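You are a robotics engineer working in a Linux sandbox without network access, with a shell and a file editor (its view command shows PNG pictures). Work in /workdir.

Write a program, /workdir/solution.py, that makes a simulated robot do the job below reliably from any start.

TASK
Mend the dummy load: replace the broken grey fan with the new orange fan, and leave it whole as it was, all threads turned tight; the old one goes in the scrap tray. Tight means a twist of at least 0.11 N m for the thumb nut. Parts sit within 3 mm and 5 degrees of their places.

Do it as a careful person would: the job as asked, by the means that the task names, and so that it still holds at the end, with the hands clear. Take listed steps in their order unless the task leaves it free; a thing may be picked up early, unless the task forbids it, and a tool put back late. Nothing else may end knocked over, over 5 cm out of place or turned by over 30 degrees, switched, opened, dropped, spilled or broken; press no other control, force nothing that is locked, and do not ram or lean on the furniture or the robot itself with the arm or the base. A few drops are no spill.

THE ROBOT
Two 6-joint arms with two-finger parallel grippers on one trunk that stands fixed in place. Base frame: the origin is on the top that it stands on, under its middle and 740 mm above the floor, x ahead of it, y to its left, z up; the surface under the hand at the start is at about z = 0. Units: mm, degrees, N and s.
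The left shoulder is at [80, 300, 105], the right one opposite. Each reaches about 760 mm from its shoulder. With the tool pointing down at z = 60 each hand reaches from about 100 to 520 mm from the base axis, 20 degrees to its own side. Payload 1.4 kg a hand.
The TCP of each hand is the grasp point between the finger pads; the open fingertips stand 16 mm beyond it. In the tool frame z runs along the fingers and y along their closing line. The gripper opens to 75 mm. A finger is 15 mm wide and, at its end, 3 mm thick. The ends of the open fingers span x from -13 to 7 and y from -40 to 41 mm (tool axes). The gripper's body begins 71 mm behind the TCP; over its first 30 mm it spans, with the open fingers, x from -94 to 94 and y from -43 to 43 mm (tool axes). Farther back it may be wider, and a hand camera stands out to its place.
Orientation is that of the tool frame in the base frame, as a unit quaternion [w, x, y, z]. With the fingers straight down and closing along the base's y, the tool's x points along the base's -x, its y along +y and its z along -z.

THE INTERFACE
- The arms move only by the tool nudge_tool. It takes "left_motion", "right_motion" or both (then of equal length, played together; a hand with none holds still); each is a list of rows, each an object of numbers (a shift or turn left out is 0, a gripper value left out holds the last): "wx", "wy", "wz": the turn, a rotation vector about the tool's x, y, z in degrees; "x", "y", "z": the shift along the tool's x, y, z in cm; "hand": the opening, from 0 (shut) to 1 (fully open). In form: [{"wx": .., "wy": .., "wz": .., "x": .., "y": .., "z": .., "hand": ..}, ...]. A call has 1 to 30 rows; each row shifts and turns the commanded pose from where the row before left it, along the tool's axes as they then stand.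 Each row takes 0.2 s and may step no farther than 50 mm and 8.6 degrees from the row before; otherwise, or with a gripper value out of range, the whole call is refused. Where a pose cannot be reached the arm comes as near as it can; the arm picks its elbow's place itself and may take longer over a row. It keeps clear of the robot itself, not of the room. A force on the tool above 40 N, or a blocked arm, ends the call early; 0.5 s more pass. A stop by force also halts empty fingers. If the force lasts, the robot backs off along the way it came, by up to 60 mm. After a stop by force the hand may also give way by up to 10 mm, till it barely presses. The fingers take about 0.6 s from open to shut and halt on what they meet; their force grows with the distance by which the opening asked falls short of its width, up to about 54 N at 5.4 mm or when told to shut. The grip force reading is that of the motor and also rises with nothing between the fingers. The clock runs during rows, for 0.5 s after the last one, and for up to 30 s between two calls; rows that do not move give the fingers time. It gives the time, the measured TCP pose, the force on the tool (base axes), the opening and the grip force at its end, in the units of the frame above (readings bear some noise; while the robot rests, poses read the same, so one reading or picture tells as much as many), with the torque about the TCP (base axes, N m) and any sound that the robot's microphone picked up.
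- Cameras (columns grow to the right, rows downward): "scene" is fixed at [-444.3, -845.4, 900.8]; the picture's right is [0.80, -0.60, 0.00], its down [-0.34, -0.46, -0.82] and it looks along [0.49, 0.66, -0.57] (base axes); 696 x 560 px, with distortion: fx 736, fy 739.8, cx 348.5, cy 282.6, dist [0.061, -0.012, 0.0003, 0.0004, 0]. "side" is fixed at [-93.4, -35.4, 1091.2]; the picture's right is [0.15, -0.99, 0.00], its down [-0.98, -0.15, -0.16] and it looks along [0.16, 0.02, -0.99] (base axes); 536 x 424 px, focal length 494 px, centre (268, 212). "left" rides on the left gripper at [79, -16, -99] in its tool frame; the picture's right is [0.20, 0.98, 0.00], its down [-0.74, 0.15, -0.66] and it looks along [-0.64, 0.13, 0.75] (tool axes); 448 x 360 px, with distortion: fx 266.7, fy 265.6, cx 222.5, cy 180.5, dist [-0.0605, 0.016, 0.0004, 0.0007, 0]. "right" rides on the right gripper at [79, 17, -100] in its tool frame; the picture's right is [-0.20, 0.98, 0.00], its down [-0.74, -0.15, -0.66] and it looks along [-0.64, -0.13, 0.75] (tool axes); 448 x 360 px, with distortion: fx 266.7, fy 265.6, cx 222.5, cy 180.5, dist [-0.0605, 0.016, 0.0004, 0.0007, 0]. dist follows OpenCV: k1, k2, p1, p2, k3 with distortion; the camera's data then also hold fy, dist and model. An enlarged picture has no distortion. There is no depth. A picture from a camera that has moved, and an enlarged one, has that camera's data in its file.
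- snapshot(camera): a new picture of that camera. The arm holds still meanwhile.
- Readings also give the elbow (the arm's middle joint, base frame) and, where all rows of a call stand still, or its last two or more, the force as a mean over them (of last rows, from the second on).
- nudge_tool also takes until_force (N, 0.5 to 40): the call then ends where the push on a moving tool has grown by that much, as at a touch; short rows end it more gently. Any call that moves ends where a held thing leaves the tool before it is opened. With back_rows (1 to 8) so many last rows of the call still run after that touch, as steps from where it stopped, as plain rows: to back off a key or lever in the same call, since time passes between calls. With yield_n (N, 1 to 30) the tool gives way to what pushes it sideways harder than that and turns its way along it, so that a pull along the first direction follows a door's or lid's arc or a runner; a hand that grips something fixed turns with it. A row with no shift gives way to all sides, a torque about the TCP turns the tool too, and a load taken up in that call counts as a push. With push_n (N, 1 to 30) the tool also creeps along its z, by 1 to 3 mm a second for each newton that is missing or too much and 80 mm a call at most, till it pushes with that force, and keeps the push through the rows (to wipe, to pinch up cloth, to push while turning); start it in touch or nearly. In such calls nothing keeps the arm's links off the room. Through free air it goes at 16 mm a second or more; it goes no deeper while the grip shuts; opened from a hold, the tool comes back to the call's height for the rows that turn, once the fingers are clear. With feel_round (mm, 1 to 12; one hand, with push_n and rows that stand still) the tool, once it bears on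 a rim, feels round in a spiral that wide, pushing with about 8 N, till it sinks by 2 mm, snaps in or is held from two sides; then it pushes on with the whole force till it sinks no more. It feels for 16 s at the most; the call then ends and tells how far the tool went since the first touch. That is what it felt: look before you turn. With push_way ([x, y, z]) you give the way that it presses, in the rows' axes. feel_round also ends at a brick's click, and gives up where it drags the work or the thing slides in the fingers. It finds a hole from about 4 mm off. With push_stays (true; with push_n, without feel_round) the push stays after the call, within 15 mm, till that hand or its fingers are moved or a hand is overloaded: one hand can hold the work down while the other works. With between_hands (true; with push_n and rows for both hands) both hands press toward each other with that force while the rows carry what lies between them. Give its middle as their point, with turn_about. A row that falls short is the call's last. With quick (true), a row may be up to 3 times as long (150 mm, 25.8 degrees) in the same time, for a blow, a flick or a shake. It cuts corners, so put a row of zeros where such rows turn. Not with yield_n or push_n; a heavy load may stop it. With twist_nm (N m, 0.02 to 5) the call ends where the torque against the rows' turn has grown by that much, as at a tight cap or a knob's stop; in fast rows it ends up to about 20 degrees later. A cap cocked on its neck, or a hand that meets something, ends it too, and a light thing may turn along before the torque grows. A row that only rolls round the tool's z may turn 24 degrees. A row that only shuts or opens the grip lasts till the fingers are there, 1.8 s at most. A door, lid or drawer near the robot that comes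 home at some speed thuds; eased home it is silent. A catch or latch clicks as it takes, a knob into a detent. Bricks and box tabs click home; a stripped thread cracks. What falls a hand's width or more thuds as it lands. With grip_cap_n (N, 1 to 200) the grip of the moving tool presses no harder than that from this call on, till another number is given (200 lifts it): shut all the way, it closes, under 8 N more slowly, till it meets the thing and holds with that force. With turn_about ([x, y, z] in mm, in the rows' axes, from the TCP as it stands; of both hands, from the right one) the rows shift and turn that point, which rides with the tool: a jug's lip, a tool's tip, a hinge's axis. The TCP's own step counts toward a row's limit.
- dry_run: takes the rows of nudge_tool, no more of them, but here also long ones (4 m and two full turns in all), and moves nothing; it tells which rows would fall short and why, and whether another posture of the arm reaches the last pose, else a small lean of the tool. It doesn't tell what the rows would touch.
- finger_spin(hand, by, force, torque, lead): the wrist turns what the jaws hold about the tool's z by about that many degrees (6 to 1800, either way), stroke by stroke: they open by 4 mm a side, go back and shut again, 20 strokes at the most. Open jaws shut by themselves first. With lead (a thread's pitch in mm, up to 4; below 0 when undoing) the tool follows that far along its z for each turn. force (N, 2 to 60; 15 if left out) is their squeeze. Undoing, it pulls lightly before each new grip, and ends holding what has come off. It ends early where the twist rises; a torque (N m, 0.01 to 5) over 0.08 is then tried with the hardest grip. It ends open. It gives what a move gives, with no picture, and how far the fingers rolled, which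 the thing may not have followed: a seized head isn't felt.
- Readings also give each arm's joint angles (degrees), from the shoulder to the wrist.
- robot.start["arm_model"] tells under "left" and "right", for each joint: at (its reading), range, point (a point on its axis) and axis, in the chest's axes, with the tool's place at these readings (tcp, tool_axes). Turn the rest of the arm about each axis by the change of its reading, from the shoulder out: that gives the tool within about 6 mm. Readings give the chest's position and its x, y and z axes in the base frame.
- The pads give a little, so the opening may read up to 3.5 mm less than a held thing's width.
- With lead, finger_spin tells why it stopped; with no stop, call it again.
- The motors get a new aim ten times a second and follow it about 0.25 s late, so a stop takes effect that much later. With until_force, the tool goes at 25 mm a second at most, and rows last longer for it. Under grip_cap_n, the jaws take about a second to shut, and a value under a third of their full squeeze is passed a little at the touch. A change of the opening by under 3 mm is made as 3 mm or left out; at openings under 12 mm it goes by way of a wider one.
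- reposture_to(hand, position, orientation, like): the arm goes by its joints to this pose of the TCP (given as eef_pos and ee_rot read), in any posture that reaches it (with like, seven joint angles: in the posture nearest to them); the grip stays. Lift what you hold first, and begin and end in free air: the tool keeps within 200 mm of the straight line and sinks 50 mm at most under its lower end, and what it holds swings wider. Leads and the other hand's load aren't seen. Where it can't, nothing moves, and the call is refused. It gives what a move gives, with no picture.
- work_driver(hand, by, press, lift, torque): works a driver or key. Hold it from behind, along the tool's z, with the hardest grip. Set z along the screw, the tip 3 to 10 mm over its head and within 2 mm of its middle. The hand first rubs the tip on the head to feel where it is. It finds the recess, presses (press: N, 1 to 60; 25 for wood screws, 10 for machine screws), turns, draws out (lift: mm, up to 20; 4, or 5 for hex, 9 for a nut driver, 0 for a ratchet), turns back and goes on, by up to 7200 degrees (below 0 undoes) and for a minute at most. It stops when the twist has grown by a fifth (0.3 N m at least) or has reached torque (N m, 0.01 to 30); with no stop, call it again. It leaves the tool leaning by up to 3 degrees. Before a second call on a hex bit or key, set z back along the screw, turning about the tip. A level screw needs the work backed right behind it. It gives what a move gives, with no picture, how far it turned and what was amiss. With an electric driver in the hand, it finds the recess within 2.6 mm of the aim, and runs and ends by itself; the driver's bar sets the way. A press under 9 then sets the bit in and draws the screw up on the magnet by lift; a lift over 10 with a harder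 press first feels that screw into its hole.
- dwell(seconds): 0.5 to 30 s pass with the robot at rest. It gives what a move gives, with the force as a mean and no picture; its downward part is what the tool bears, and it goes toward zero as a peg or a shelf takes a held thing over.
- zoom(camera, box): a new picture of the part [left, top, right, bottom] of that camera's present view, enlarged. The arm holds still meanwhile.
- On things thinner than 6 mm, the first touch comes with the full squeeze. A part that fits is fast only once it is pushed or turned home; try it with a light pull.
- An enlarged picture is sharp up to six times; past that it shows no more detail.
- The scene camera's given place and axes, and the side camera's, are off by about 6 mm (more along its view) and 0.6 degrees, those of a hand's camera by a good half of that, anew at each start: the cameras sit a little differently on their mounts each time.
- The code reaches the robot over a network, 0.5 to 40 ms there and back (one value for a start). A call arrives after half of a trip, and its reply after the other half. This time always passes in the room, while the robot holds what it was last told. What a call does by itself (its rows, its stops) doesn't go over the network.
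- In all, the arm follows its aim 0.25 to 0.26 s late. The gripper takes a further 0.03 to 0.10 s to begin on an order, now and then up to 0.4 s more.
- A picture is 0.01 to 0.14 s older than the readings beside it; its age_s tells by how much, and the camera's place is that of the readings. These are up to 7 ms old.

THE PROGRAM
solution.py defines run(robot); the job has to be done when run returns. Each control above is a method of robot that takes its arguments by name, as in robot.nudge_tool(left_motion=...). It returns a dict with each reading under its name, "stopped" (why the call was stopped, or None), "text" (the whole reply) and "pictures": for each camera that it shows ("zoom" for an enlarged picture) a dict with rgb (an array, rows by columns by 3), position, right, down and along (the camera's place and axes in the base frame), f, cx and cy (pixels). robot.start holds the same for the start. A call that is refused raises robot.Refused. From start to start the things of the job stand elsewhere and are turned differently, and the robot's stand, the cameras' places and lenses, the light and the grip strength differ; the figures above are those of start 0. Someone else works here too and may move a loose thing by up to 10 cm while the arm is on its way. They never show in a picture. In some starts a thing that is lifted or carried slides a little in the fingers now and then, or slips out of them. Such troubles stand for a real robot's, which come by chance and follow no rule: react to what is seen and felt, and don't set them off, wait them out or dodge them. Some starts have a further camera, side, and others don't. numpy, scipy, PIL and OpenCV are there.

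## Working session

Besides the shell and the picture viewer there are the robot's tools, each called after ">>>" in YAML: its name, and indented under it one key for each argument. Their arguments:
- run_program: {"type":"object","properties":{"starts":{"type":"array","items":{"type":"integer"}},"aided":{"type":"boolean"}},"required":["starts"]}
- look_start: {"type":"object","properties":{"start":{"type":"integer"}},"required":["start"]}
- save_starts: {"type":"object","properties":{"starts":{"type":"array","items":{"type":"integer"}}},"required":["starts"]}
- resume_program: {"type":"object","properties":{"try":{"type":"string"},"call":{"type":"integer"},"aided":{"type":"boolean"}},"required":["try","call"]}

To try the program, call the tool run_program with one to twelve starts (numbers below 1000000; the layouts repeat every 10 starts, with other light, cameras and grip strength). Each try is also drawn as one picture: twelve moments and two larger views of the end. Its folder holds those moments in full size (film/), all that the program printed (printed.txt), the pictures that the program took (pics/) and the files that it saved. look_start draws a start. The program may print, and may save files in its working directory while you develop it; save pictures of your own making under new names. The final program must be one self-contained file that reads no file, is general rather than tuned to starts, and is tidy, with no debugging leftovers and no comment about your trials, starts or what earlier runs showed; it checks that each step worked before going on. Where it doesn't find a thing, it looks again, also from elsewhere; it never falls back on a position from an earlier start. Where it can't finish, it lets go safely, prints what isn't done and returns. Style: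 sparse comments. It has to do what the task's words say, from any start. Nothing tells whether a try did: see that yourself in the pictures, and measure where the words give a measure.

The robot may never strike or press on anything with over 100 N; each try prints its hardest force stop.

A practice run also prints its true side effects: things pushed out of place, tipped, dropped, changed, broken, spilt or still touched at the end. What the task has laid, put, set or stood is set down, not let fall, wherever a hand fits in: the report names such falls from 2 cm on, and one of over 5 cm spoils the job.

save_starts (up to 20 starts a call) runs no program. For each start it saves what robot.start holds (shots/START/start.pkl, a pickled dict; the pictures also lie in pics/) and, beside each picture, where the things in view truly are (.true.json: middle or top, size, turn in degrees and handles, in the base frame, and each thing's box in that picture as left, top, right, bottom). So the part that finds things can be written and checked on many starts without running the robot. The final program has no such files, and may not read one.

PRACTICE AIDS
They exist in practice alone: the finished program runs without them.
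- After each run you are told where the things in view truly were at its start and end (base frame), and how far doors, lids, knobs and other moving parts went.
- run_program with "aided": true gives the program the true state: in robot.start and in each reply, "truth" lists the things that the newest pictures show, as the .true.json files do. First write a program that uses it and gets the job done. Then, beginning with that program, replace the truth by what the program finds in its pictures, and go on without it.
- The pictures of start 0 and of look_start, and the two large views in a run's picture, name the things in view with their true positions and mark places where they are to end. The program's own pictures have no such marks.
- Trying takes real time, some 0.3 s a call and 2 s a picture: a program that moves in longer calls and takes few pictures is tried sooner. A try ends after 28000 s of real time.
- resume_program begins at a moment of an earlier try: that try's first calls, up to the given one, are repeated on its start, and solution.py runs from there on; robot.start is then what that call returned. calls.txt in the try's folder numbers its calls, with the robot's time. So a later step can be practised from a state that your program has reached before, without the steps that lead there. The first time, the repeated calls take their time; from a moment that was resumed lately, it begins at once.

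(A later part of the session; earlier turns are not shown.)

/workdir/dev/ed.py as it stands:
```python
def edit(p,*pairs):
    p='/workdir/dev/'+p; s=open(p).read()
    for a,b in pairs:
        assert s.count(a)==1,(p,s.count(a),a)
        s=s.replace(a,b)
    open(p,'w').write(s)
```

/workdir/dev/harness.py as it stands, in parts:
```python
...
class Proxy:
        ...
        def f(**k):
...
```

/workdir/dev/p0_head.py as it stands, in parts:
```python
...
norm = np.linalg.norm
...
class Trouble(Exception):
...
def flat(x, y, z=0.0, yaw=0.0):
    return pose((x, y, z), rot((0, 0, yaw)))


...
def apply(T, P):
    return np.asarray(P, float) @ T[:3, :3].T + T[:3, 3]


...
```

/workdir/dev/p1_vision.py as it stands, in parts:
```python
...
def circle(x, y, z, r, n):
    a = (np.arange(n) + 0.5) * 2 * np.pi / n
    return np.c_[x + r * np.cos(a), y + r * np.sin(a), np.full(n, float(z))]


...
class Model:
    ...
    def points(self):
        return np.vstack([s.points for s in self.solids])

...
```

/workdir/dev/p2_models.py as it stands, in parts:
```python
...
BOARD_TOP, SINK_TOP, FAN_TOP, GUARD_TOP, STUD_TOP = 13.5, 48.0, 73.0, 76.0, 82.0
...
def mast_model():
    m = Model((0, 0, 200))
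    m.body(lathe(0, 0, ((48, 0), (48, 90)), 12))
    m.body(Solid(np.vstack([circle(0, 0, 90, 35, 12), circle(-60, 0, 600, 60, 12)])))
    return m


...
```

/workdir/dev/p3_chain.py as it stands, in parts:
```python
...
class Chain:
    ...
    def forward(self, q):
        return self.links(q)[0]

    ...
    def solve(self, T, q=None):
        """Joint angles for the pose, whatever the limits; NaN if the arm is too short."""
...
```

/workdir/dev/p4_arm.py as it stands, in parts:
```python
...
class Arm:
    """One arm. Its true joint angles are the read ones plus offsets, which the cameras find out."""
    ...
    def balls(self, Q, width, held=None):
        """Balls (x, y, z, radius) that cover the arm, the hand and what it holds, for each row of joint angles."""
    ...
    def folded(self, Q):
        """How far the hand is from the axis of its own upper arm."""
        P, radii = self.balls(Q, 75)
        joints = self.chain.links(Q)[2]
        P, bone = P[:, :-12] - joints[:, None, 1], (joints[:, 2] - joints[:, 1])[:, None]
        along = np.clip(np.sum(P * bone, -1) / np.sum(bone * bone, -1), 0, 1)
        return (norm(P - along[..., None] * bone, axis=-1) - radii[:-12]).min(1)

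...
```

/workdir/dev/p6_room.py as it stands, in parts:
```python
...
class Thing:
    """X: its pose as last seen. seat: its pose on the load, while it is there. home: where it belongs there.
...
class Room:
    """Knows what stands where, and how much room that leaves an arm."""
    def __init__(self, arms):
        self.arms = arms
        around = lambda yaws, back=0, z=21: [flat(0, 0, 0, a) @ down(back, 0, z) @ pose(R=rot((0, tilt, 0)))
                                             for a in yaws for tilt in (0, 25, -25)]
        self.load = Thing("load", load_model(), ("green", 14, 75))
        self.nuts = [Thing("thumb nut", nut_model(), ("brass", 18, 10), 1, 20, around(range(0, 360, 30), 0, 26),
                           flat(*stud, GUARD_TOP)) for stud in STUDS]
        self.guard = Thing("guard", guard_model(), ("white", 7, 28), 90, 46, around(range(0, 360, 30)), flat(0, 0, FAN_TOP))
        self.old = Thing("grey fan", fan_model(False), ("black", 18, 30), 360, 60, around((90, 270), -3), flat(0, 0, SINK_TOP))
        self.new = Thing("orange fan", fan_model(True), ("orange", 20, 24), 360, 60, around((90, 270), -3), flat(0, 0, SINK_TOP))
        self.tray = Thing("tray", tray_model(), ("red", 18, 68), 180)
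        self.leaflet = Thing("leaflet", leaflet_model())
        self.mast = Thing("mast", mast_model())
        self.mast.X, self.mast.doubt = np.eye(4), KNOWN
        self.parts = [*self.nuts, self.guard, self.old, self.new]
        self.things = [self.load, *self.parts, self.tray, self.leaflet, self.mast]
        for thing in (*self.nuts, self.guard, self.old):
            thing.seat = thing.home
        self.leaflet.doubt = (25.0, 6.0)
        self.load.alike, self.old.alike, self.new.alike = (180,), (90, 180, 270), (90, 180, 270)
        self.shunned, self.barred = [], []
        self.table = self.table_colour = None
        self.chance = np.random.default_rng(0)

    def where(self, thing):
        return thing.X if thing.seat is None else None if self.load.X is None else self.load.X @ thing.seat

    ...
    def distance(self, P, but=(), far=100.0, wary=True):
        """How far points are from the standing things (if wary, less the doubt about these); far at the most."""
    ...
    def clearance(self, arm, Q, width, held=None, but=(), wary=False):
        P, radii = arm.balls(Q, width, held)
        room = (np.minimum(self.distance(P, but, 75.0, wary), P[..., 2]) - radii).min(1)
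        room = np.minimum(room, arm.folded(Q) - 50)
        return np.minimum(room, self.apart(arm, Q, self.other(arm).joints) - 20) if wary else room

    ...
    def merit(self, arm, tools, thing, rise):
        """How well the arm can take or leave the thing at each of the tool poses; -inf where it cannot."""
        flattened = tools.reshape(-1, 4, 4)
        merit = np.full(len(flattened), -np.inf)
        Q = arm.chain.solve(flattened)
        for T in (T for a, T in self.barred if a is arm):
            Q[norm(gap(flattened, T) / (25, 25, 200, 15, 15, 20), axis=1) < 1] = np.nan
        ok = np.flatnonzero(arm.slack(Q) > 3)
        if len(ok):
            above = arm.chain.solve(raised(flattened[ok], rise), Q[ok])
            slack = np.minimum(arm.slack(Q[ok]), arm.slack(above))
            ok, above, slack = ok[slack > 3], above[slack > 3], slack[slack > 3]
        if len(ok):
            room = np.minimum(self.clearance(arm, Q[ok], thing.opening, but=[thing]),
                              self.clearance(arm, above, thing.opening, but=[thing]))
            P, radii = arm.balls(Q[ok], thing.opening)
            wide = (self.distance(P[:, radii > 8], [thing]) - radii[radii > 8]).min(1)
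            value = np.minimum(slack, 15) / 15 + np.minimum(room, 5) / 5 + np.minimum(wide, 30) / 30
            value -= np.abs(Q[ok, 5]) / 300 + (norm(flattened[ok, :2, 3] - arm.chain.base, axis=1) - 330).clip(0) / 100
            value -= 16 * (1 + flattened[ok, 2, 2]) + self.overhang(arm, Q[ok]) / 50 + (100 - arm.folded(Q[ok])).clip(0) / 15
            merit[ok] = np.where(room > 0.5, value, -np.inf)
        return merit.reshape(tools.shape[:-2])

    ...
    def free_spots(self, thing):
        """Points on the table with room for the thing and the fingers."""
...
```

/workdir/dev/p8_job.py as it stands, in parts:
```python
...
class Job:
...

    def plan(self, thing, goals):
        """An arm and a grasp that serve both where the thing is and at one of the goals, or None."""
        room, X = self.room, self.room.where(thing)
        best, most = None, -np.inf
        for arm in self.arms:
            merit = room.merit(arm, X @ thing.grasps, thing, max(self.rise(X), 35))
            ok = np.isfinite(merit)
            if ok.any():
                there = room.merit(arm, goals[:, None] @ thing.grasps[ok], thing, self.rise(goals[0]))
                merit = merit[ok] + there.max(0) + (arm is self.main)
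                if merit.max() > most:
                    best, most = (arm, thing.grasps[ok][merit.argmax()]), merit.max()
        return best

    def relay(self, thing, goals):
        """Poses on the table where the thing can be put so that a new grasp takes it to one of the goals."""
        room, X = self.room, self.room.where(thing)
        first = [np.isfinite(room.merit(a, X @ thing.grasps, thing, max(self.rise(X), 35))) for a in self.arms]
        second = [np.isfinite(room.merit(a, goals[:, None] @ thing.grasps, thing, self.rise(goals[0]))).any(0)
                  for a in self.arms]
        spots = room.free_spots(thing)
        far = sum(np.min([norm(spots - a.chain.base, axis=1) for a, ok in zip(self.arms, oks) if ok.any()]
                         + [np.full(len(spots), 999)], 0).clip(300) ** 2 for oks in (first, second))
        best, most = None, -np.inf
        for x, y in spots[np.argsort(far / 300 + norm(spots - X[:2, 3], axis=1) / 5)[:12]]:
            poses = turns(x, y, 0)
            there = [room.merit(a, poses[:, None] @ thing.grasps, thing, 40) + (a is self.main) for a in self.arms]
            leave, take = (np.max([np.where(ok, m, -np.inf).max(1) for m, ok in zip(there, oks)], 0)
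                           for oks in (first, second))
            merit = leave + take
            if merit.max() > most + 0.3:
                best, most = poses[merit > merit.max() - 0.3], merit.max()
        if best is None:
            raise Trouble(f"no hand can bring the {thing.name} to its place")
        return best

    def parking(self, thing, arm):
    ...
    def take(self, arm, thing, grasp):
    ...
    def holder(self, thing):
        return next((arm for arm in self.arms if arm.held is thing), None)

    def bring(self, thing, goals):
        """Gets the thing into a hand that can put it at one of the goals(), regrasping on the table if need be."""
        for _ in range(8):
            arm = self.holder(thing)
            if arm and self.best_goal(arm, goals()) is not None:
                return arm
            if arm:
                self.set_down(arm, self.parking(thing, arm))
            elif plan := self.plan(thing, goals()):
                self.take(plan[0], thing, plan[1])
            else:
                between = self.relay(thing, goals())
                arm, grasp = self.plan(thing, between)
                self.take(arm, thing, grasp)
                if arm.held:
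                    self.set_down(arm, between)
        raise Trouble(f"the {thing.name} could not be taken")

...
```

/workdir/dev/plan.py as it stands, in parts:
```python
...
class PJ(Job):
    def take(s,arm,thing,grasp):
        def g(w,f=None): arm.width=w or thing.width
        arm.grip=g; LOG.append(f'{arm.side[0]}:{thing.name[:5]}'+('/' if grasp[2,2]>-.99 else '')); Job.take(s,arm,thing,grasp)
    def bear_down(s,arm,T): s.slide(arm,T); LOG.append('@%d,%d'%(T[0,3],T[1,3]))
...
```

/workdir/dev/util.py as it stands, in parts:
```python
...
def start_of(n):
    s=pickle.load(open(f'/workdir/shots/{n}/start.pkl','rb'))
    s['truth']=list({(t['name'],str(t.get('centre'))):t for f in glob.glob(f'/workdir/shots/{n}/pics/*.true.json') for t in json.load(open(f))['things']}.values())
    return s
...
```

```bash
cd /workdir; cat > dev/t1.py <<'E'
import re
def say(*a): pass
class R:
    def __init__(s,st): s.start=st
st=start_of(1)
arms=[Arm(R(st),s) for s in('left','right')]; arm=arms[1]; room=Room(arms)
d=pickle.load(open('/workdir/runs/020_start1/dry.pkl','rb'))
for y,z,roll,Ts,text in d:
    m=re.search(r'row (\d+): ([^;]*);',text)
    if m and 'body' in m.group(2):
        i=int(m.group(1))-1; T=np.array(Ts[max(i-1,0):i+1]); Q=arm.chain.solve(T)
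        P,r=arm.balls(Q,75)
        rr=norm(P[1,:,:2],axis=1)-r; k=rr.argmin()
        B=apply(T[1],list(itertools.product(np.linspace(-94,94,9),(-43,0,43),(-71,-101))))
        print(y,z,roll,'x',T[-1,0,3],'fold',arm.folded(Q)[1].round(),'axis',rr[k].round(),k,'z',P[1,k,2].round(),'tcp',norm(T[1,:2,3]).round(),'box',norm(B[:,:2],axis=1).min().round(),'mast',(room.distance(P[1],far=200.)-r).min().round())
E
dev/mk dev/t1.py; dev/log 021_start31 201 235 | grep -v fit
```

```text
60 20 -105 x 70.0 fold 218.0 axis 49.0 33 z 68.0 tcp 92.0 box 35.0 mast 2.0
60 20 -75 x 40.0 fold 218.0 axis 32.0 47 z 145.0 tcp 72.0 box 10.0 mast -5.0
60 20 -45 x 90.0 fold 217.0 axis 3.0 46 z 128.0 tcp 108.0 box 18.0 mast -30.0
60 20 -15 x 50.0 fold 194.0 axis 3.0 46 z 128.0 tcp 78.0 box 8.0 mast -30.0
60 20 15 x 70.0 fold 183.0 axis 18.0 53 z 294.0 tcp 92.0 box 39.0 mast -5.0
60 20 45 x 80.0 fold 209.0 axis 15.0 53 z 297.0 tcp 100.0 box 57.0 mast -10.0
60 20 75 x 100.0 fold 218.0 axis 16.0 54 z 281.0 tcp 117.0 box 49.0 mast -15.0
60 20 105 x 120.0 fold 218.0 axis 29.0 54 z 283.0 tcp 134.0 box 32.0 mast 0.0
60 65 -105 x 60.0 fold 216.0 axis 40.0 33 z 113.0 tcp 85.0 box 31.0 mast -3.0
60 65 -75 x 30.0 fold 215.0 axis 26.0 54 z 316.0 tcp 67.0 box 4.0 mast -8.0
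60 65 -45 x 70.0 fold 215.0 axis -6.0 46 z 173.0 tcp 92.0 box 5.0 mast -42.0
60 65 -15 x 30.0 fold 178.0 axis 0.0 46 z 173.0 tcp 67.0 box 20.0 mast -36.0
60 65 15 x 60.0 fold 166.0 axis 12.0 53 z 319.0 tcp 85.0 box 31.0 mast -10.0
60 65 45 x 60.0 fold 194.0 axis -1.0 54 z 314.0 tcp 85.0 box 42.0 mast -23.0
60 65 75 x 80.0 fold 215.0 axis -2.0 54 z 316.0 tcp 100.0 box 40.0 mast -21.0
60 65 105 x 90.0 fold 216.0 axis 5.0 54 z 318.0 tcp 108.0 box 5.0 mast -23.0
60 110 -105 x 30.0 fold 213.0 axis 15.0 33 z 158.0 tcp 67.0 box 22.0 mast -15.0
60 110 -75 x 10.0 fold 212.0 axis 9.0 54 z 349.0 tcp 61.0 box 12.0 mast -12.0
60 110 -45 x 50.0 fold 204.0 axis 3.0 46 z 218.0 tcp 78.0 box 9.0 mast -48.0
60 110 45 x 30.0 fold 176.0 axis -18.0 54 z 348.0 tcp 67.0 box 23.0 mast -46.0
60 110 75 x 60.0 fold 213.0 axis -19.0 54 z 350.0 tcp 85.0 box 31.0 mast -36.0
60 110 105 x 70.0 fold 213.0 axis -10.0 54 z 352.0 tcp 92.0 box 12.0 mast -38.0
0 20 -105 x 50.0 fold 206.0 axis -0.0 47 z 145.0 tcp 50.0 box 11.0 mast -31.0
0 20 -75 x 100.0 fold 213.0 axis -5.0 46 z 128.0 tcp 100.0 box 14.0 mast -37.0
0 20 -45 x 70.0 fold 208.0 axis 26.0 46 z 128.0 tcp 70.0 box 6.0 mast -10.0
0 20 -15 x 90.0 fold 168.0 axis 38.0 16 z 68.0 tcp 90.0 box 42.0 mast -8.0
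0 20 15 x 100.0 fold 157.0 axis 37.0 16 z 68.0 tcp 100.0 box 57.0 mast -9.0
0 20 45 x 110.0 fold 181.0 axis 28.0 14 z 68.0 tcp 110.0 box 47.0 mast -19.0
0 20 75 x 140.0 fold 215.0 axis 42.0 36 z 108.0 tcp 140.0 box 38.0 mast 0.0
0 20 105 x 120.0 fold 208.0 axis 25.0 35 z 108.0 tcp 120.0 box 27.0 mast -7.0
0 65 -105 x 50.0 fold 207.0 axis -0.0 47 z 190.0 tcp 50.0 box 11.0 mast -29.0
0 65 -75 x 90.0 fold 215.0 axis -15.0 46 z 173.0 tcp 90.0 box 15.0 mast -44.0
0 65 -45 x 70.0 fold 201.0 axis 26.0 46 z 173.0 tcp 70.0 box 6.0 mast -12.0
0 65 -15 x 80.0 fold 159.0 axis 28.0 16 z 113.0 tcp 80.0 box 33.0 mast -10.0
0 65 15 x 90.0 fold 147.0 axis 27.0 16 z 113.0 tcp 90.0 box 47.0 mast -6.0
0 65 45 x 90.0 fold 173.0 axis 7.0 14 z 113.0 tcp 90.0 box 28.0 mast -25.0
0 65 75 x 110.0 fold 215.0 axis 10.0 36 z 153.0 tcp 110.0 box 7.0 mast -20.0
0 65 105 x 90.0 fold 208.0 axis 1.0 35 z 153.0 tcp 90.0 box 15.0 mast -32.0
0 110 -105 x 30.0 fold 205.0 axis -11.0 47 z 235.0 tcp 30.0 box 8.0 mast -45.0
0 110 -75 x 70.0 fold 210.0 axis -3.0 46 z 218.0 tcp 70.0 box 16.0 mast -57.0
0 110 -45 x 50.0 fold 194.0 axis 19.0 47 z 235.0 tcp 50.0 box 13.0 mast -10.0
0 110 -15 x 60.0 fold 150.0 axis 10.0 16 z 158.0 tcp 60.0 box 17.0 mast -22.0
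0 110 15 x 60.0 fold 137.0 axis -1.0 16 z 158.0 tcp 60.0 box 17.0 mast -31.0
0 110 45 x 80.0 fold 165.0 axis -2.0 14 z 158.0 tcp 80.0 box 18.0 mast -33.0
0 110 75 x 90.0 fold 211.0 axis -11.0 36 z 198.0 tcp 90.0 box 15.0 mast -37.0
0 110 105 x 80.0 fold 204.0 axis -9.0 56 z 332.0 tcp 80.0 box 17.0 mast -39.0
-50 20 -105 x 90.0 fold 165.0 axis -2.0 46 z 128.0 tcp 103.0 box 15.0 mast -33.0
-50 20 -75 x 60.0 fold 175.0 axis 39.0 16 z 68.0 tcp 78.0 box 21.0 mast -7.0
-50 20 -45 x 80.0 fold 173.0 axis 40.0 16 z 68.0 tcp 94.0 box 47.0 mast -7.0
-50 20 -15 x 90.0 fold 133.0 axis 40.0 16 z 68.0 tcp 103.0 box 60.0 mast -6.0
-50 20 15 x 100.0 fold 121.0 axis 32.0 14 z 68.0 tcp 112.0 box 52.0 mast -14.0
-50 20 45 x 130.0 fold 150.0 axis 48.0 36 z 108.0 tcp 139.0 box 48.0 mast 2.0
-50 20 75 x 110.0 fold 180.0 axis 26.0 35 z 108.0 tcp 121.0 box 27.0 mast -7.0
-50 20 105 x 120.0 fold 170.0 axis 30.0 34 z 108.0 tcp 130.0 box 27.0 mast -3.0
-50 65 -105 x 80.0 fold 160.0 axis -12.0 46 z 173.0 tcp 94.0 box 20.0 mast -41.0
-50 65 -75 x 60.0 fold 172.0 axis 39.0 16 z 113.0 tcp 78.0 box 21.0 mast -5.0
-50 65 -45 x 70.0 fold 172.0 axis 29.0 16 z 113.0 tcp 86.0 box 42.0 mast -6.0
-50 65 -15 x 70.0 fold 130.0 axis 19.0 15 z 113.0 tcp 86.0 box 39.0 mast -14.0
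-50 65 15 x 80.0 fold 117.0 axis 9.0 14 z 113.0 tcp 94.0 box 28.0 mast -24.0
-50 65 45 x 110.0 fold 145.0 axis 24.0 36 z 153.0 tcp 121.0 box 23.0 mast -5.0
-50 65 75 x 80.0 fold 172.0 axis -9.0 59 z 231.0 tcp 94.0 box 20.0 mast -34.0
-50 65 105 x 100.0 fold 163.0 axis 13.0 59 z 231.0 tcp 112.0 box 17.0 mast -17.0
-50 110 -105 x 60.0 fold 164.0 axis 1.0 46 z 218.0 tcp 78.0 box 10.0 mast -48.0
-50 110 -75 x 40.0 fold 174.0 axis 16.0 16 z 158.0 tcp 64.0 box 18.0 mast -14.0
-50 110 -45 x 40.0 fold 173.0 axis 2.0 16 z 158.0 tcp 64.0 box 23.0 mast -31.0
-50 110 -15 x 40.0 fold 129.0 axis -2.0 15 z 158.0 tcp 64.0 box 7.0 mast -38.0
-50 110 15 x 60.0 fold 115.0 axis -5.0 14 z 158.0 tcp 78.0 box 7.0 mast -39.0
-50 110 45 x 90.0 fold 143.0 axis 2.0 36 z 198.0 tcp 103.0 box 3.0 mast -25.0
-50 110 75 x 70.0 fold 173.0 axis -22.0 59 z 276.0 tcp 86.0 box 20.0 mast -42.0
-50 110 105 x 90.0 fold 166.0 axis 2.0 59 z 276.0 tcp 103.0 box 22.0 mast -22.0
-100 20 -105 x 20.0 fold 120.0 axis 46.0 16 z 68.0 tcp 102.0 box 56.0 mast -1.0
-100 20 -75 x 30.0 fold 129.0 axis 39.0 59 z 186.0 tcp 104.0 box 62.0 mast -6.0
-100 20 -45 x 40.0 fold 133.0 axis 29.0 59 z 186.0 tcp 108.0 box 52.0 mast -15.0
-100 20 -15 x 60.0 fold 90.0 axis 30.0 14 z 68.0 tcp 117.0 box 42.0 mast -17.0
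-100 20 15 x 90.0 fold 77.0 axis 40.0 36 z 108.0 tcp 135.0 box 38.0 mast 0.0
-100 20 45 x 70.0 fold 101.0 axis 2.0 59 z 186.0 tcp 122.0 box 31.0 mast -27.0
-100 20 75 x 90.0 fold 129.0 axis 19.0 59 z 186.0 tcp 135.0 box 31.0 mast -11.0
-100 20 105 x 30.0 fold 118.0 axis 39.0 59 z 186.0 tcp 104.0 box 62.0 mast -3.0
-100 65 -105 x -30.0 fold 130.0 axis 10.0 59 z 231.0 tcp 104.0 box 51.0 mast -28.0
-100 65 -75 x -20.0 fold 137.0 axis -9.0 59 z 231.0 tcp 102.0 box 26.0 mast -43.0
-100 65 -45 x 20.0 fold 140.0 axis 3.0 59 z 231.0 tcp 102.0 box 29.0 mast -23.0
-100 65 -15 x 50.0 fold 95.0 axis 17.0 59 z 231.0 tcp 112.0 box 28.0 mast -10.0
-100 65 15 x 40.0 fold 80.0 axis -18.0 59 z 231.0 tcp 108.0 box 14.0 mast -45.0
-100 65 45 x 40.0 fold 107.0 axis -11.0 59 z 231.0 tcp 108.0 box 9.0 mast -50.0
-100 65 75 x 70.0 fold 122.0 axis 7.0 59 z 231.0 tcp 122.0 box 31.0 mast -25.0
-100 110 -105 x -40.0 fold 141.0 axis 9.0 59 z 276.0 tcp 108.0 box 48.0 mast -34.0
-100 110 -75 x -30.0 fold 147.0 axis -11.0 59 z 276.0 tcp 104.0 box 17.0 mast -50.0
-100 110 -45 x 0.0 fold 149.0 axis -18.0 59 z 276.0 tcp 100.0 box 8.0 mast -45.0
-100 110 -15 x 40.0 fold 101.0 axis 3.0 59 z 276.0 tcp 108.0 box 13.0 mast -21.0
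-100 110 15 x 20.0 fold 88.0 axis -21.0 59 z 276.0 tcp 102.0 box 17.0 mast -62.0
-100 110 45 x 30.0 fold 114.0 axis -6.0 59 z 276.0 tcp 104.0 box 22.0 mast -52.0
-100 110 75 x 50.0 fold 130.0 axis 7.0 59 z 276.0 tcp 112.0 box 44.0 mast -33.0
-130 20 -105 x 60.0 fold 89.0 axis 73.0 46 z 128.0 tcp 143.0 box 67.0 mast 25.0
-130 20 -75 x -20.0 fold 115.0 axis 18.0 59 z 186.0 tcp 132.0 box 44.0 mast -20.0
-130 20 -45 x 20.0 fold 112.0 axis 22.0 59 z 186.0 tcp 132.0 box 43.0 mast -12.0
-130 20 -15 x 50.0 fold 65.0 axis 30.0 59 z 186.0 tcp 139.0 box 40.0 mast 0.0
-130 20 15 x 40.0 fold 48.0 axis 8.0 59 z 186.0 tcp 136.0 box 43.0 mast -26.0
-130 20 45 x 50.0 fold 76.0 axis 18.0 59 z 186.0 tcp 139.0 box 36.0 mast -20.0
-130 20 105 x 100.0 fold 93.0 axis 62.0 59 z 186.0 tcp 164.0 box 90.0 mast 29.0
-130 65 -75 x -30.0 fold 115.0 axis 18.0 59 z 231.0 tcp 133.0 box 36.0 mast -23.0
-130 65 -45 x 0.0 fold 121.0 axis 8.0 59 z 231.0 tcp 130.0 box 27.0 mast -27.0
-130 65 -15 x 10.0 fold 78.0 axis 2.0 59 z 231.0 tcp 130.0 box 37.0 mast -36.0
-130 65 15 x 30.0 fold 59.0 axis 7.0 59 z 231.0 tcp 133.0 box 40.0 mast -31.0
-130 65 45 x 40.0 fold 86.0 axis 20.0 59 z 231.0 tcp 136.0 box 39.0 mast -21.0
-130 110 -75 x -40.0 fold 128.0 axis 20.0 59 z 276.0 tcp 136.0 box 33.0 mast -26.0
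-130 110 -45 x -20.0 fold 136.0 axis 8.0 59 z 276.0 tcp 132.0 box 39.0 mast -37.0
-130 110 -15 x 0.0 fold 89.0 axis 5.0 59 z 276.0 tcp 130.0 box 37.0 mast -39.0
-130 110 15 x 20.0 fold 71.0 axis 10.0 59 z 276.0 tcp 132.0 box 30.0 mast -34.0
-130 110 45 x 10.0 fold 99.0 axis 41.0 59 z 276.0 tcp 130.0 box 66.0 mast -13.0
-155 20 -105 x 120.0 fold 78.0 axis 90.0 46 z 128.0 tcp 196.0 box 96.0 mast 43.0
-155 20 -75 x 100.0 fold 80.0 axis 118.0 46 z 128.0 tcp 184.0 box 111.0 mast 71.0
-155 20 -45 x 50.0 fold 91.0 axis 72.0 59 z 186.0 tcp 163.0 box 97.0 mast 35.0
-155 20 -15 x -10.0 fold 57.0 axis 37.0 59 z 186.0 tcp 155.0 box 57.0 mast -7.0
-155 20 15 x 130.0 fold 39.0 axis 117.0 14 z 68.0 tcp 202.0 box 119.0 mast 66.0
-155 20 45 x 100.0 fold 61.0 axis 68.0 59 z 186.0 tcp 184.0 box 91.0 mast 36.0
-155 20 75 x 120.0 fold 86.0 axis 82.0 59 z 186.0 tcp 196.0 box 96.0 mast 47.0
-155 20 105 x 140.0 fold 86.0 axis 105.0 59 z 186.0 tcp 209.0 box 108.0 mast 54.0
-155 65 -105 x 100.0 fold 64.0 axis 84.0 46 z 173.0 tcp 184.0 box 81.0 mast 49.0
-155 65 -75 x 90.0 fold 71.0 axis 123.0 46 z 173.0 tcp 179.0 box 117.0 mast 77.0
-155 65 -45 x -40.0 fold 117.0 axis 46.0 59 z 231.0 tcp 160.0 box 67.0 mast -3.0
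-155 65 -15 x -20.0 fold 70.0 axis 45.0 59 z 231.0 tcp 156.0 box 53.0 mast -4.0
-155 65 15 x 70.0 fold 38.0 axis 50.0 59 z 231.0 tcp 170.0 box 72.0 mast 19.0
-155 65 75 x 100.0 fold 73.0 axis 67.0 59 z 231.0 tcp 184.0 box 81.0 mast 35.0
-155 65 105 x 90.0 fold 62.0 axis 81.0 59 z 231.0 tcp 179.0 box 117.0 mast 46.0
-155 110 -45 x -50.0 fold 130.0 axis 54.0 59 z 276.0 tcp 163.0 box 68.0 mast -1.0
-155 110 -15 x -30.0 fold 84.0 axis 55.0 59 z 276.0 tcp 158.0 box 55.0 mast -0.0
#202 t=324.4 reposture_to right rows=0 p=[398.2, -294.3, 125.7] F=[0.6, 0.1, -0.4] Mz=0.06 w=75.0 g=0.1
#203 t=325.7 right rows=3 p=[398.2, -294.2, 145.9] F=[-3.1, -0.1, -2.4] Mz=-0.01 w=75.0 g=0.0
#206 t=332.5 right rows=30 p=[100.2, -156.2, 76.9] F=[0.2, 0.1, 0.7] Mz=-0.01 w=75.0 g=0.2 {'right hand out of reach, approached as far as the arm can': "row 30 (row 30: the arm would meet the robot's body; short by 16.0
 TROUBLE NoWay("a place is out of the arm's reach") Traceback (most recent call last):
 File "solution.py", line 1463, in take
 self.travel(arm, raised(X @ grasp, max(self.rise(X), 35)), thing.opening)
 ~~~~~~~~~~~^^^^^^^^^^^^^^^^^^^^^^^^^^^^^^^^^^^^^^^^^^^^^^^^^^^^^^^^^^^^^^
 File "solution.py", line 1361, in travel
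 self.check(arm, T, arm.follow(path, 2, width=width))
 ~~~~~~~~~~^^^^^^^^^^^^^^^^^^^^^^^^^^^^^^^^^^^^^^^^^^
 File "solution.py", line 1369, in check
 raise NoWay("a place is out of the arm's reach")
<run_path>.NoWay: a place is out of the arm's reach
 dum[171,69,41]y-63t0 ora[101,-149,13]y-140t0 fan[181,478,8]y91t0 thu[276,102,12]y-164t0 thu[258,161,12]y47t0 gre[237,327,17]y133t0 scr[236,324,14]y-78t0
#207 t=333.8 left rows=4 p=[231.1, 321.0, 96.7] F=[0.3, 0.5, -1.4] Mz=0.0 w=74.7 g=0.1
#208 t=334.5 reposture_to right rows=0 p=[100.8, -155.9, 76.5] F=[0.5, 0.0, 0.0] Mz=0.0 w=75.0 g=0.1
#209 t=335.9 right rows=4 p=[101.1, -155.9, 112.7] F=[0.5, 0.8, -1.6] Mz=-0.01 w=75.0 g=0.1
#210 t=338.7 right rows=9 p=[99.8, -166.5, 69.6] F=[1.1, -2.8, 11.5] Mz=0.21 w=75.0 g=0.1
 0211_045_measure share=0.74 n=296 d=[ 8.86 5.19 -0.97 0.24 -0.32 3.63] 
 alike 0.7434404625932727 0.5904363037272662
 alike 0.7434404625932727 0.5768332604744455
 alike 0.7434404625932727 0.5964289717765988
#212 t=340.2 right rows=5 p=[97.6, -167.6, 69.0] F=[1.4, -3.6, 12.4] Mz=0.16 w=75.0 g=0.0 {'right hand out of reach, approached as far as the arm can': "row 1 (row 1: the arm would meet the robot's body; short by 8.0 mm 
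 TROUBLE NoWay("a place is out of the arm's reach") Traceback (most recent call last):
 File "solution.py", line 1468, in take
 self.slide(arm, T)
 ~~~~~~~~~~^^^^^^^^
 File "solution.py", line 1364, in slide
 self.check(arm, T, arm.go(T, step))
 ~~~~~~~~~~^^^^^^^^^^^^^^^^^^^^^^^^^
 File "solution.py", line 1369, in check
 raise NoWay("a place is out of the arm's reach")
<run_path>.NoWay: a place is out of the arm's reach
 dum[171,69,41]y-63t0 ora[101,-149,13]y-140t0 fan[181,478,8]y91t0 thu[276,102,12]y-164t0 thu[258,161,12]y47t0 gre[237,327,17]y133t0 scr[236,324,14]y-78t0
#213 t=341.5 left rows=4 p=[230.6, 321.3, 130.3] F=[-1.2, -1.4, -2.4] Mz=0.03 w=74.7 g=0.0
#214 t=342.2 reposture_to right rows=0 p=[96.1, -168.3, 69.7] F=[1.4, -1.3, 5.0] Mz=0.09 w=75.0 g=0.1 {'stopped': "stopped (right hand): the arm was blocked (hand on the robot's body); the commanded pose is now the measu
#215 t=343.5 right rows=4 p=[97.4, -167.0, 101.2] F=[-1.0, -1.1, -1.7] Mz=0.02 w=75.0 g=0.1
#216 t=350.3 right rows=30 p=[103.3, -147.2, 60.3] F=[1.8, 0.3, 1.1] Mz=0.0 w=75.0 g=0.0
#217 t=351.2 right rows=2 p=[103.4, -147.2, 60.2] F=[1.4, 1.1, 1.6] Mz=0.01 w=75.0 g=0.0
 0218_046_measure share=0.88 n=311 d=[-3.46 -5.53 0.05 -0.87 0.68 0.54] 
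#219 t=352.4 right rows=3 p=[103.1, -148.0, 58.9] F=[0.9, 0.8, 1.2] Mz=0.03 w=75.0 g=0.1 {'right hand out of reach, approached as far as the arm can': "row 1 (row 1: the arm would meet the robot's body; short by 12.0 mm 
 TROUBLE NoWay("a place is out of the arm's reach") Traceback (most recent call last):
 File "solution.py", line 1468, in take
 self.slide(arm, T)
 ~~~~~~~~~~^^^^^^^^
 File "solution.py", line 1364, in slide
 self.check(arm, T, arm.go(T, step))
 ~~~~~~~~~~^^^^^^^^^^^^^^^^^^^^^^^^^
 File "solution.py", line 1369, in check
 raise NoWay("a place is out of the arm's reach")
<run_path>.NoWay: a place is out of the arm's reach
 dum[171,69,41]y-63t0 ora[101,-149,13]y-140t0 fan[181,478,8]y91t0 thu[276,102,12]y-164t0 thu[258,161,12]y47t0 gre[237,327,17]y133t0 scr[236,324,14]y-78t0
#220 t=353.4 left rows=2 p=[227.7, 320.2, 135.5] F=[-1.4, 0.1, -1.4] Mz=-0.05 w=74.7 g=0.1
#221 t=354.1 reposture_to right rows=0 p=[102.9, -148.1, 58.9] F=[-0.3, -0.2, 0.5] Mz=0.03 w=75.0 g=0.0
#222 t=355.4 right rows=4 p=[102.3, -147.2, 95.3] F=[-0.1, -0.8, -1.2] Mz=0.06 w=75.0 g=0.2
#223 t=360.6 right rows=23 p=[292.9, -344.5, 159.3] F=[-2.2, 0.8, -2.2] Mz=-0.04 w=75.0 g=0.0
#224 t=367.2 left rows=30 p=[96.1, -151.5, 114.6] F=[-0.3, -3.6, 0.9] Mz=-0.02 w=74.7 g=0.0
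#225 t=369.4 left rows=8 p=[95.2, -148.8, 52.8] F=[-0.5, -4.4, -0.1] Mz=0.01 w=74.7 g=0.0
 0226_047_measure share=0.79 n=306 d=[ 0.86 -3.18 4.52 -0.64 0.03 -2.74] 
#227 t=370.3 left rows=2 p=[95.8, -150.7, 52.0] F=[-0.3, -3.5, 1.0] Mz=-0.02 w=74.6 g=0.1 {'left hand out of reach, approached as far as the arm can': "row 1 (row 1: the arm would meet the robot's body; short by 7.0 mm a
 TROUBLE NoWay("a place is out of the arm's reach") Traceback (most recent call last):
 File "solution.py", line 1468, in take
 self.slide(arm, T)
 ~~~~~~~~~~^^^^^^^^
 File "solution.py", line 1364, in slide
 self.check(arm, T, arm.go(T, step))
 ~~~~~~~~~~^^^^^^^^^^^^^^^^^^^^^^^^^
 File "solution.py", line 1369, in check
 raise NoWay("a place is out of the arm's reach")
<run_path>.NoWay: a place is out of the arm's reach
 dum[171,69,41]y-63t0 ora[101,-149,13]y-140t0 fan[181,478,8]y91t0 thu[276,102,12]y-164t0 thu[258,161,12]y47t0 gre[237,327,17]y133t0
#228 t=371.1 reposture_to left rows=0 p=[95.5, -150.8, 51.6] F=[0.3, 0.1, 0.0] Mz=-0.01 w=74.6 g=0.0
#229 t=372.4 left rows=4 p=[96.4, -151.5, 83.5] F=[-0.7, 0.2, -2.7] Mz=-0.04 w=74.7 g=0.1
#230 t=379.5 left rows=30 p=[286.4, 307.6, 126.4] F=[-2.4, 0.3, -1.8] Mz=-0.01 w=74.7 g=0.2
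#231 t=382.0 left rows=10 p=[269.0, 419.8, 159.6] F=[-1.9, -1.4, -1.0] Mz=-0.03 w=74.7 g=0.0
#232 t=386.0 right rows=22 p=[104.3, -153.2, 93.5] F=[0.4, -0.3, 0.6] Mz=0.01 w=75.0 g=0.2 {'right hand out of reach, approached as far as the arm can': "row 17 (row 17: the arm would meet the robot's body; short by 15.0
 TROUBLE NoWay("a place is out of the arm's reach") Traceback (most recent call last):
 File "solution.py", line 1463, in take
 self.travel(arm, raised(X @ grasp, max(self.rise(X), 35)), thing.opening)
 ~~~~~~~~~~~^^^^^^^^^^^^^^^^^^^^^^^^^^^^^^^^^^^^^^^^^^^^^^^^^^^^^^^^^^^^^^
 File "solution.py", line 1361, in travel
 self.check(arm, T, arm.follow(path, 2, width=width))
 ~~~~~~~~~~^^^^^^^^^^^^^^^^^^^^^^^^^^^^^^^^^^^^^^^^^^
 File "solution.py", line 1369, in check
 raise NoWay("a place is out of the arm's reach")
<run_path>.NoWay: a place is out of the arm's reach
 dum[171,69,41]y-63t0 ora[101,-149,13]y-140t0 fan[181,478,8]y91t0 thu[276,102,12]y-164t0 thu[258,161,12]y47t0 gre[237,327,17]y133t0 scr[236,324,14]y-78t0
#233 t=386.8 reposture_to right rows=0 p=[104.3, -153.2, 93.4] F=[-0.5, -0.1, 0.9] Mz=-0.01 w=75.0 g=0.1
#234 t=388.1 right rows=4 p=[104.4, -153.2, 129.4] F=[0.5, -0.8, -1.5] Mz=0.04 w=75.0 g=0.0
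 TROUBLE Trouble('no hand can bring the orange fan to its place') Traceback (most recent call last):
 File "solution.py", line 1596, in mount
 arm = self.bring(thing, lambda: room.load.X @ places)
 File "solution.py", line 1569, in bring
 between = self.relay(thing, goals())
 File "solution.py", line 1442, in relay
 raise Trouble(f"no hand can bring the {thing.name} to its place")
<run_path>.Trouble: no hand can bring the orange fan to its place
 dum[171,69,41]y-63t0 ora[101,-149,13]y-140t0 fan[181,478,8]y91t0 thu[276,102,12]y-164t0 thu[258,161,12]y47t0 gre[237,327,17]y133t0 scr[236,324,14]y-78t0
#235 t=389.4 right rows=2 p=[105.9, -152.4, 138.8] F=[-0.9, 0.1, -1.4] Mz=0.0 w=75.0 g=0.1
 TROUBLE Trouble('no hand can bring the orange fan to its place') Traceback (most recent call last):
 File "solution.py", line 1596, in mount
 arm = self.bring(thing, lambda: room.load.X @ places)
 File "solution.py", line 1569, in bring
 between = self.relay(thing, goals())
 File "solution.py", line 1442, in relay
 raise Trouble(f"no hand can bring the {thing.name} to its place")
<run_path>.Trouble: no hand can bring the orange fan to its place
 dum[171,69,41]y-63t0 ora[101,-149,13]y-140t0 fan[181,478,8]y91t0 thu[276,102,12]y-164t0 thu[258,161,12]y47t0 gre[237,327,17]y133t0 scr[236,324,14]y-78t0
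```

```bash
cd /workdir/dev; cat > /tmp/e1.py <<'E'
import sys; sys.path.insert(0,'/workdir/dev')
from ed import edit
edit('p4_arm.py',
('''        """How far the hand is from the axis of its own upper arm."""''','''        """How far the hand is from its own upper arm, which is thickest at the shoulder."""'''),
('''        return (norm(P - along[..., None] * bone, axis=-1) - radii[:-12]).min(1)''',
'''        apart = np.minimum(norm(P - along[..., None] * bone, axis=-1) - 50, norm(P, axis=-1) - 82)
        return (apart - radii[:-12]).min(1)'''))
edit('p6_room.py',
('arm.folded(Q) - 50)','arm.folded(Q))'),
('(100 - arm.folded(Q[ok])).clip(0) / 15','(45 - arm.folded(Q[ok])).clip(0) / 12'),
('''        self.load = Thing("load"''','''        # A fan is taken by its plain sides, or else by its upper rim, above the plug.
        sides = around((90, 270), -3) + around((0, 180), -3, 33.5)
        self.load = Thing("load"'''),
('360, 60, around((90, 270), -3), flat(0, 0, SINK_TOP))\n        self.new','360, 60, sides, flat(0, 0, SINK_TOP))\n        self.new'),
('360, 60, around((90, 270), -3), flat(0, 0, SINK_TOP))\n        self.tray','360, 60, sides, flat(0, 0, SINK_TOP))\n        self.tray'))
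edit('p2_models.py',
('((48, 0), (48, 90)), 12','((56, 0), (56, 95)), 12'),
('circle(0, 0, 90, 35, 12)','circle(0, 0, 90, 42, 12)'))
s=open('p8_job.py').read()
a=s.index('    def plan(self'); b=s.index('        spots = room.free_spots(thing)\n        far')
s=s[:a]+'''    def merits(self, thing, poses):
        """For each arm and each grasp, its merit at the best of the poses; deep grasps are better."""
        tools, rise = poses[:, None] @ thing.grasps, max(self.rise(poses[0]), 35)
        return np.array([self.room.merit(arm, tools, thing, rise).max(0) + 0.5 * (arm is self.main)
                         for arm in self.arms]) - thing.grasps[:, 2, 3] / 20

    def plan(self, thing, goals, loss):
        """An arm and a grasp that serve both where the thing is and at one of the goals; None if that loses too much."""
        here, there = self.merits(thing, self.room.where(thing)[None]), self.merits(thing, goals)
        i, k = np.unravel_index(np.argmax(here + there), here.shape)
        if here[i, k] + there[i, k] > here.max() + there.max() - loss:
            return self.arms[i], thing.grasps[k]

    def relay(self, thing, goals):
        """Poses on the table where the thing can be put so that a new grasp takes it to one of the goals."""
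        room, X = self.room, self.room.where(thing)
        first, second = (merit > merit.max() - 1.5 for merit in (self.merits(thing, X[None]), self.merits(thing, goals)))
'''+s[b:]
open('p8_job.py','w').write(s)
edit('p8_job.py',
('''        if best is None:
            raise Trouble(f"no hand can bring the {thing.name} to its place")
        return best
''','''        if best is None:
            raise Trouble(f"no hand can bring the {thing.name} to its place")
        return best
'''),
('plan := self.plan(thing, goals()):','plan := self.plan(thing, goals(), 4 if relays < 2 else np.inf):'),
('''        for _ in range(8):
            arm = self.holder(thing)''','''        relays = 0
        for _ in range(8):
            arm = self.holder(thing)'''),
('''                arm, grasp = self.plan(thing, between)
                self.take(arm, thing, grasp)
                if arm.held:
''','''                arm, grasp = self.plan(thing, between, np.inf)
                self.take(arm, thing, grasp)
                if arm.held:
                    relays += 1
'''))
edit('plan.py',("+('/' if grasp[2,2]>-.99 else ''))","+('/' if grasp[2,2]>-.99 else '')+('^' if grasp[2,3]>30 else '')+'f%d'%arm.folded(arm.chain.solve(s.room.where(thing)@grasp)[None])[0])"))
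E
python3 /tmp/e1.py; cd ..; cat > dev/t1.py <<'E'
import re
def say(*a): pass
class R:
    def __init__(s,st): s.start=st
st=start_of(1)
arms=[Arm(R(st),s) for s in('left','right')]; arm=arms[1]; room=Room(arms)
d=pickle.load(open('/workdir/runs/020_start1/dry.pkl','rb'))
C=[]
for y,z,roll,Ts,text in d:
    m=re.search(r'row (\d+): ([^;]*);',text)
    if m and 'body' in m.group(2):
        i=int(m.group(1))-1; T=np.array(Ts[max(i-1,0):i+1]); Q=arm.chain.solve(T)
        P,r=arm.balls(Q,75); c=np.minimum((room.distance(P)-r).min(1),arm.folded(Q))
        C.append(c[1])
        if c[1]>0: print(y,z,roll,T[1,0,3],c)
print(np.percentile(C,[10,50,90]))
for q in [(86,-19.6,131.8,68.5,90,-43.8),(63.7,-36,141,66,68,-63.6),(58.7,-29.4,141.3,68,90,105),(29,-28,140.5,74,66,76)]:
    Q=np.array([q]);P,r=arm.balls(Q,75); print(arm.chain.forward(Q)[0,:3,3],arm.folded(Q),(room.distance(P)-r).min(1))
E
dev/mk dev/t1.py; grep -E '^#(206|210|212|219|227|232) ' runs/021_start31/moves.txt | cut -c1-160; dev/mk dev/plan.py 0
```

```text
-130 20 -105 60.0 [7.51 7.25]
-130 20 105 100.0 [13.63 11.36]
-155 20 -45 50.0 [8.43 8.65]
-155 20 75 120.0 [8.18 4.4 ]
-155 20 105 140.0 [7.91 3.51]
[-47.96 -24.98  -6.26]
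[ 100.44 -156.4    76.77] [3.99] [30.21]
[  96.87 -167.14   70.04] [-20.54] [55.]
[ 102.31 -148.24   58.97] [-25.26] [34.7]
[ 105.25 -152.92   93.76] [-29.58] [55.]
#206 t=332.5 nudge_tool right rows=30 {} p=[100.2, -156.2, 76.9] q=[86.1, -19.6, 0.0, 131.8, 68.5, 90.0, -43.8] F=[0.2, 0.1, 0.7] M=[-0.06, 0.0, -0.01] w=75.0 g
#210 t=338.7 nudge_tool right rows=9 {} p=[99.8, -166.5, 69.6] q=[63.8, -35.9, 0.0, 141.0, 65.6, 68.9, -63.5] F=[1.1, -2.8, 11.5] M=[-0.32, 0.31, 0.21] w=75.0 g
#212 t=340.2 nudge_tool right rows=5 {} p=[97.6, -167.6, 69.0] q=[63.7, -35.9, 0.0, 141.2, 65.8, 68.2, -63.6] F=[1.4, -3.6, 12.4] M=[-0.31, 0.37, 0.16] w=75.0 g
#219 t=352.4 nudge_tool right rows=3 {} p=[103.1, -148.0, 58.9] q=[58.7, -29.4, 0.0, 141.3, 68.0, 90.0, 105.2] F=[0.9, 0.8, 1.2] M=[0.01, 0.04, 0.03] w=75.0 g=0
#227 t=370.3 nudge_tool left rows=2 {} p=[95.8, -150.7, 52.0] q=[87.5, 30.5, 0.0, 82.7, 47.0, 104.6, 37.2] F=[-0.3, -3.5, 1.0] M=[0.05, 0.03, -0.02] w=74.6 g=0.
#232 t=386.0 nudge_tool right rows=22 {} p=[104.3, -153.2, 93.5] q=[29.3, -27.8, 0.0, 140.5, 74.3, 66.2, 76.4] F=[0.4, -0.3, 0.6] M=[-0.05, 0.02, 0.01] w=75.0 g
0 0 4s main=l [240, 248] (c-4) @280,99 @279,160 l:guardf50 @379,379 l:grey f74 (c4) @207,349 r:orangf5 (c1) (o25) (c5) l:guardf122 rest:r267,-419 l:thumbf115 (c8) s203 l:thumbf93 (c8) s175
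0 1 3s main=l [240, 248] (c7) @259,159 @280,100 l:guardf72 @140,479 l:grey f92 (c4) @237,304 l:orang/^f171 rest:r228,-361 l:guardf53 l:thumbf81 (c8) s174 l:thumbf115 (c8) s188
0 2 3s main=l [240, 240] @279,120 @219,140 l:guardf115 @239,399 r:grey f130 (c4) @285,-204 l:orangf27 l:guardf57 l:thumbf86 (c8) s202 l:thumbf74 (c8) s195
0 3 4s main=l [240, 248] (o15) @219,159 (o22) (o20) @279,440 l:guardf92 @320,140 l:grey f93 (c4) @428,535 l:orangf125 @138,22 l:orang^f120 (o62) l:guardf143 l:thumbf57 (c8) s195 l:thumbf57 (c8) s188
0 4 3s main=l [248, 240] (o29) @259,460 @319,439 l:guardf83 rest:r237,-268 (o24) @140,-79 l:grey f110 (o49) (c4) @431,502 l:orang^f59 (o25) (o23) l:guardf138 rest:r237,-268 (o23) (o24) l:thumbf70 (o19) (o19) (c8) s188 l:thumbf93 (o34) (c8) s181
0 5 3s main=l [240, 240] (o48) @220,439 (o48) @300,179 l:guardf81 @299,479 l:grey f82 (c4) @483,502 l:orang^f93 l:guardf106 l:thumbf68 (o44) (o44) (c8) s202 l:thumbf88 (c8) s203
0 6 3s main=r [240, 240] (c8) @259,-120 @219,-179 r:guardf96 @319,-439 l:grey f161 (c4) @253,258 r:orangf35 r:guardf92 r:thumbf65 (c8) s175 r:thumbf46 (c8) s203
0 7 3s main=l [240, 248] (c8) @219,120 (o21) @239,399 l:guardf75 @239,0 l:grey f73 (c4) @363,488 l:orang^f32 l:guardf131 l:thumbf52 (c8) s202 l:thumbf56 (c8) s203
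0 8 3s main=r [248, 248] (c-13) @279,-80 @259,-339 r:guardf45 @199,-440 r:grey f28 rest:l267,419 (c7) @175,166 r:orang^f127 r:guardf50 r:thumbf152 (c8) s203 r:thumbf61 (c8) s196
0 9 7s main=l [248, 216] (c-19) @259,160 @279,100 l:guardf53 (c8) @380,360 l:grey f43 (c8) @218,407 l:orangf165 l:guardf135 l:thumbf43 (c8) s195 l:thumbf115 (c8) s182
```

```bash
cd /workdir; cat > dev/t1.py <<'E'
import re
def say(*a): pass
class R:
    def __init__(s,st): s.start=st
st=start_of(1)
arms=[Arm(R(st),s) for s in('left','right')]; arm=arms[0]; room=Room(arms)
Q=np.array([(87.5,30.5,82.7,47,104.6,37.2)]);P,r=arm.balls(Q,75); print(arm.chain.forward(Q)[0],(room.distance(P)-r).min(1),(room.distance(P)-r).argmin())
def boxd(P,r,h):
    d=np.maximum(np.abs(P-(60,-300,0))-(36,100,h),0); return (norm(d,axis=-1)-r)[...,:47].min(-1)
print(boxd(P,r,67),boxd(P,r,20), (norm(P[0]-arms[1].chain.points[1],axis=1)-r).min())
arm=arms[1]
d=pickle.load(open('/workdir/runs/020_start1/dry.pkl','rb'))
for y,z,roll,Ts,text in d:
    if y>-130: continue
    m=re.search(r'row (\d+): ([^;]*);',text)
    i=int(m.group(1))-1 if m else 30
    T=np.array(Ts); Q=arm.chain.solve(T); P,r=arm.balls(Q,75); b=boxd(P,r,67); f=arm.folded(Q); ms=(room.distance(P)-r).min(1)
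    if z<100: print(y,z,roll,'free min: box %.0f fold %.0f mast %.0f'%(b[:i].min(),f[:i].min(),ms[:i].min()),'| blocked: box %.0f fold %.0f mast %.0f'%(b[i],f[i],ms[i]) if m else '')
E
dev/mk dev/t1.py
```

```text
[[  -0.61    0.74    0.27   95.65]
 [   0.67    0.67   -0.32 -150.71]
 [  -0.41   -0.02   -0.91   51.77]
 [   0.      0.      0.      1.  ]] [-0.5] 46
[5.89] [24.62] 81.98727570505147
-130 20 -105 free min: box -1 fold 8 mast 13 | blocked: box -4 fold 7 mast 18
-130 20 -75 free min: box 9 fold 16 mast -18 | blocked: box 24 fold 33 mast -26
-130 20 -45 free min: box 25 fold 27 mast -8 | blocked: box 36 fold 31 mast -17
-130 20 -15 free min: box 41 fold -16 mast -4 | blocked: box 42 fold -16 mast -5
-130 20 15 free min: box 41 fold -34 mast -25 | blocked: box 41 fold -32 mast -31
-130 20 45 free min: box 26 fold -5 mast -20 | blocked: box 25 fold -5 mast -25
-130 20 75 free min: box 9 fold 16 mast -9 
-130 20 105 free min: box 8 fold 14 mast 28 | blocked: box 6 fold 11 mast 24
-130 65 -105 free min: box 19 fold 1 mast -12 
-130 65 -75 free min: box 25 fold 11 mast -25 | blocked: box 42 fold 33 mast -28
-130 65 -45 free min: box 33 fold 30 mast -24 | blocked: box 46 fold 39 mast -32
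-130 65 -15 free min: box 52 fold 5 mast -34 | blocked: box 64 fold 10 mast -41
-130 65 15 free min: box 52 fold -8 mast -30 | blocked: box 55 fold -6 mast -36
-130 65 45 free min: box 34 fold 14 mast -24 | blocked: box 33 fold 15 mast -26
-130 65 75 free min: box 25 fold 11 mast -8 
-130 65 105 free min: box 19 fold 1 mast 12 
-155 20 -105 free min: box -6 fold -1 mast 40 | blocked: box -11 fold -4 mast 35
-155 20 -75 free min: box 3 fold 1 mast 55 | blocked: box -4 fold -2 mast 55
-155 20 -45 free min: box 1 fold 8 mast 35 | blocked: box 4 fold 9 mast 27
-155 20 -15 free min: box 26 fold -36 mast -16 | blocked: box 46 fold -24 mast -13
-155 20 15 free min: box 42 fold -38 mast 55 | blocked: box 41 fold -42 mast 55
-155 20 45 free min: box 15 fold -18 mast 38 | blocked: box 12 fold -20 mast 31
-155 20 75 free min: box -2 fold 8 mast 46 | blocked: box -4 fold 4 mast 40
-155 20 105 free min: box -1 fold 8 mast 55 | blocked: box -8 fold 4 mast 46
-155 65 -105 free min: box 1 fold -15 mast 47 | blocked: box -3 fold -18 mast 44
-155 65 -75 free min: box 0 fold -9 mast 55 | blocked: box -0 fold -11 mast 55
-155 65 -45 free min: box 9 fold 6 mast -15 | blocked: box 39 fold 35 mast -8
-155 65 -15 free min: box 28 fold -10 mast -17 | blocked: box 48 fold 2 mast -9
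-155 65 15 free min: box 34 fold -22 mast 27 | blocked: box 31 fold -23 mast 14
-155 65 45 free min: box 9 fold -1 mast -2 
-155 65 75 free min: box 6 fold -6 mast 36 | blocked: box 5 fold -9 mast 30
-155 65 105 free min: box 0 fold -18 mast 45 | blocked: box -1 fold -20 mast 41
```

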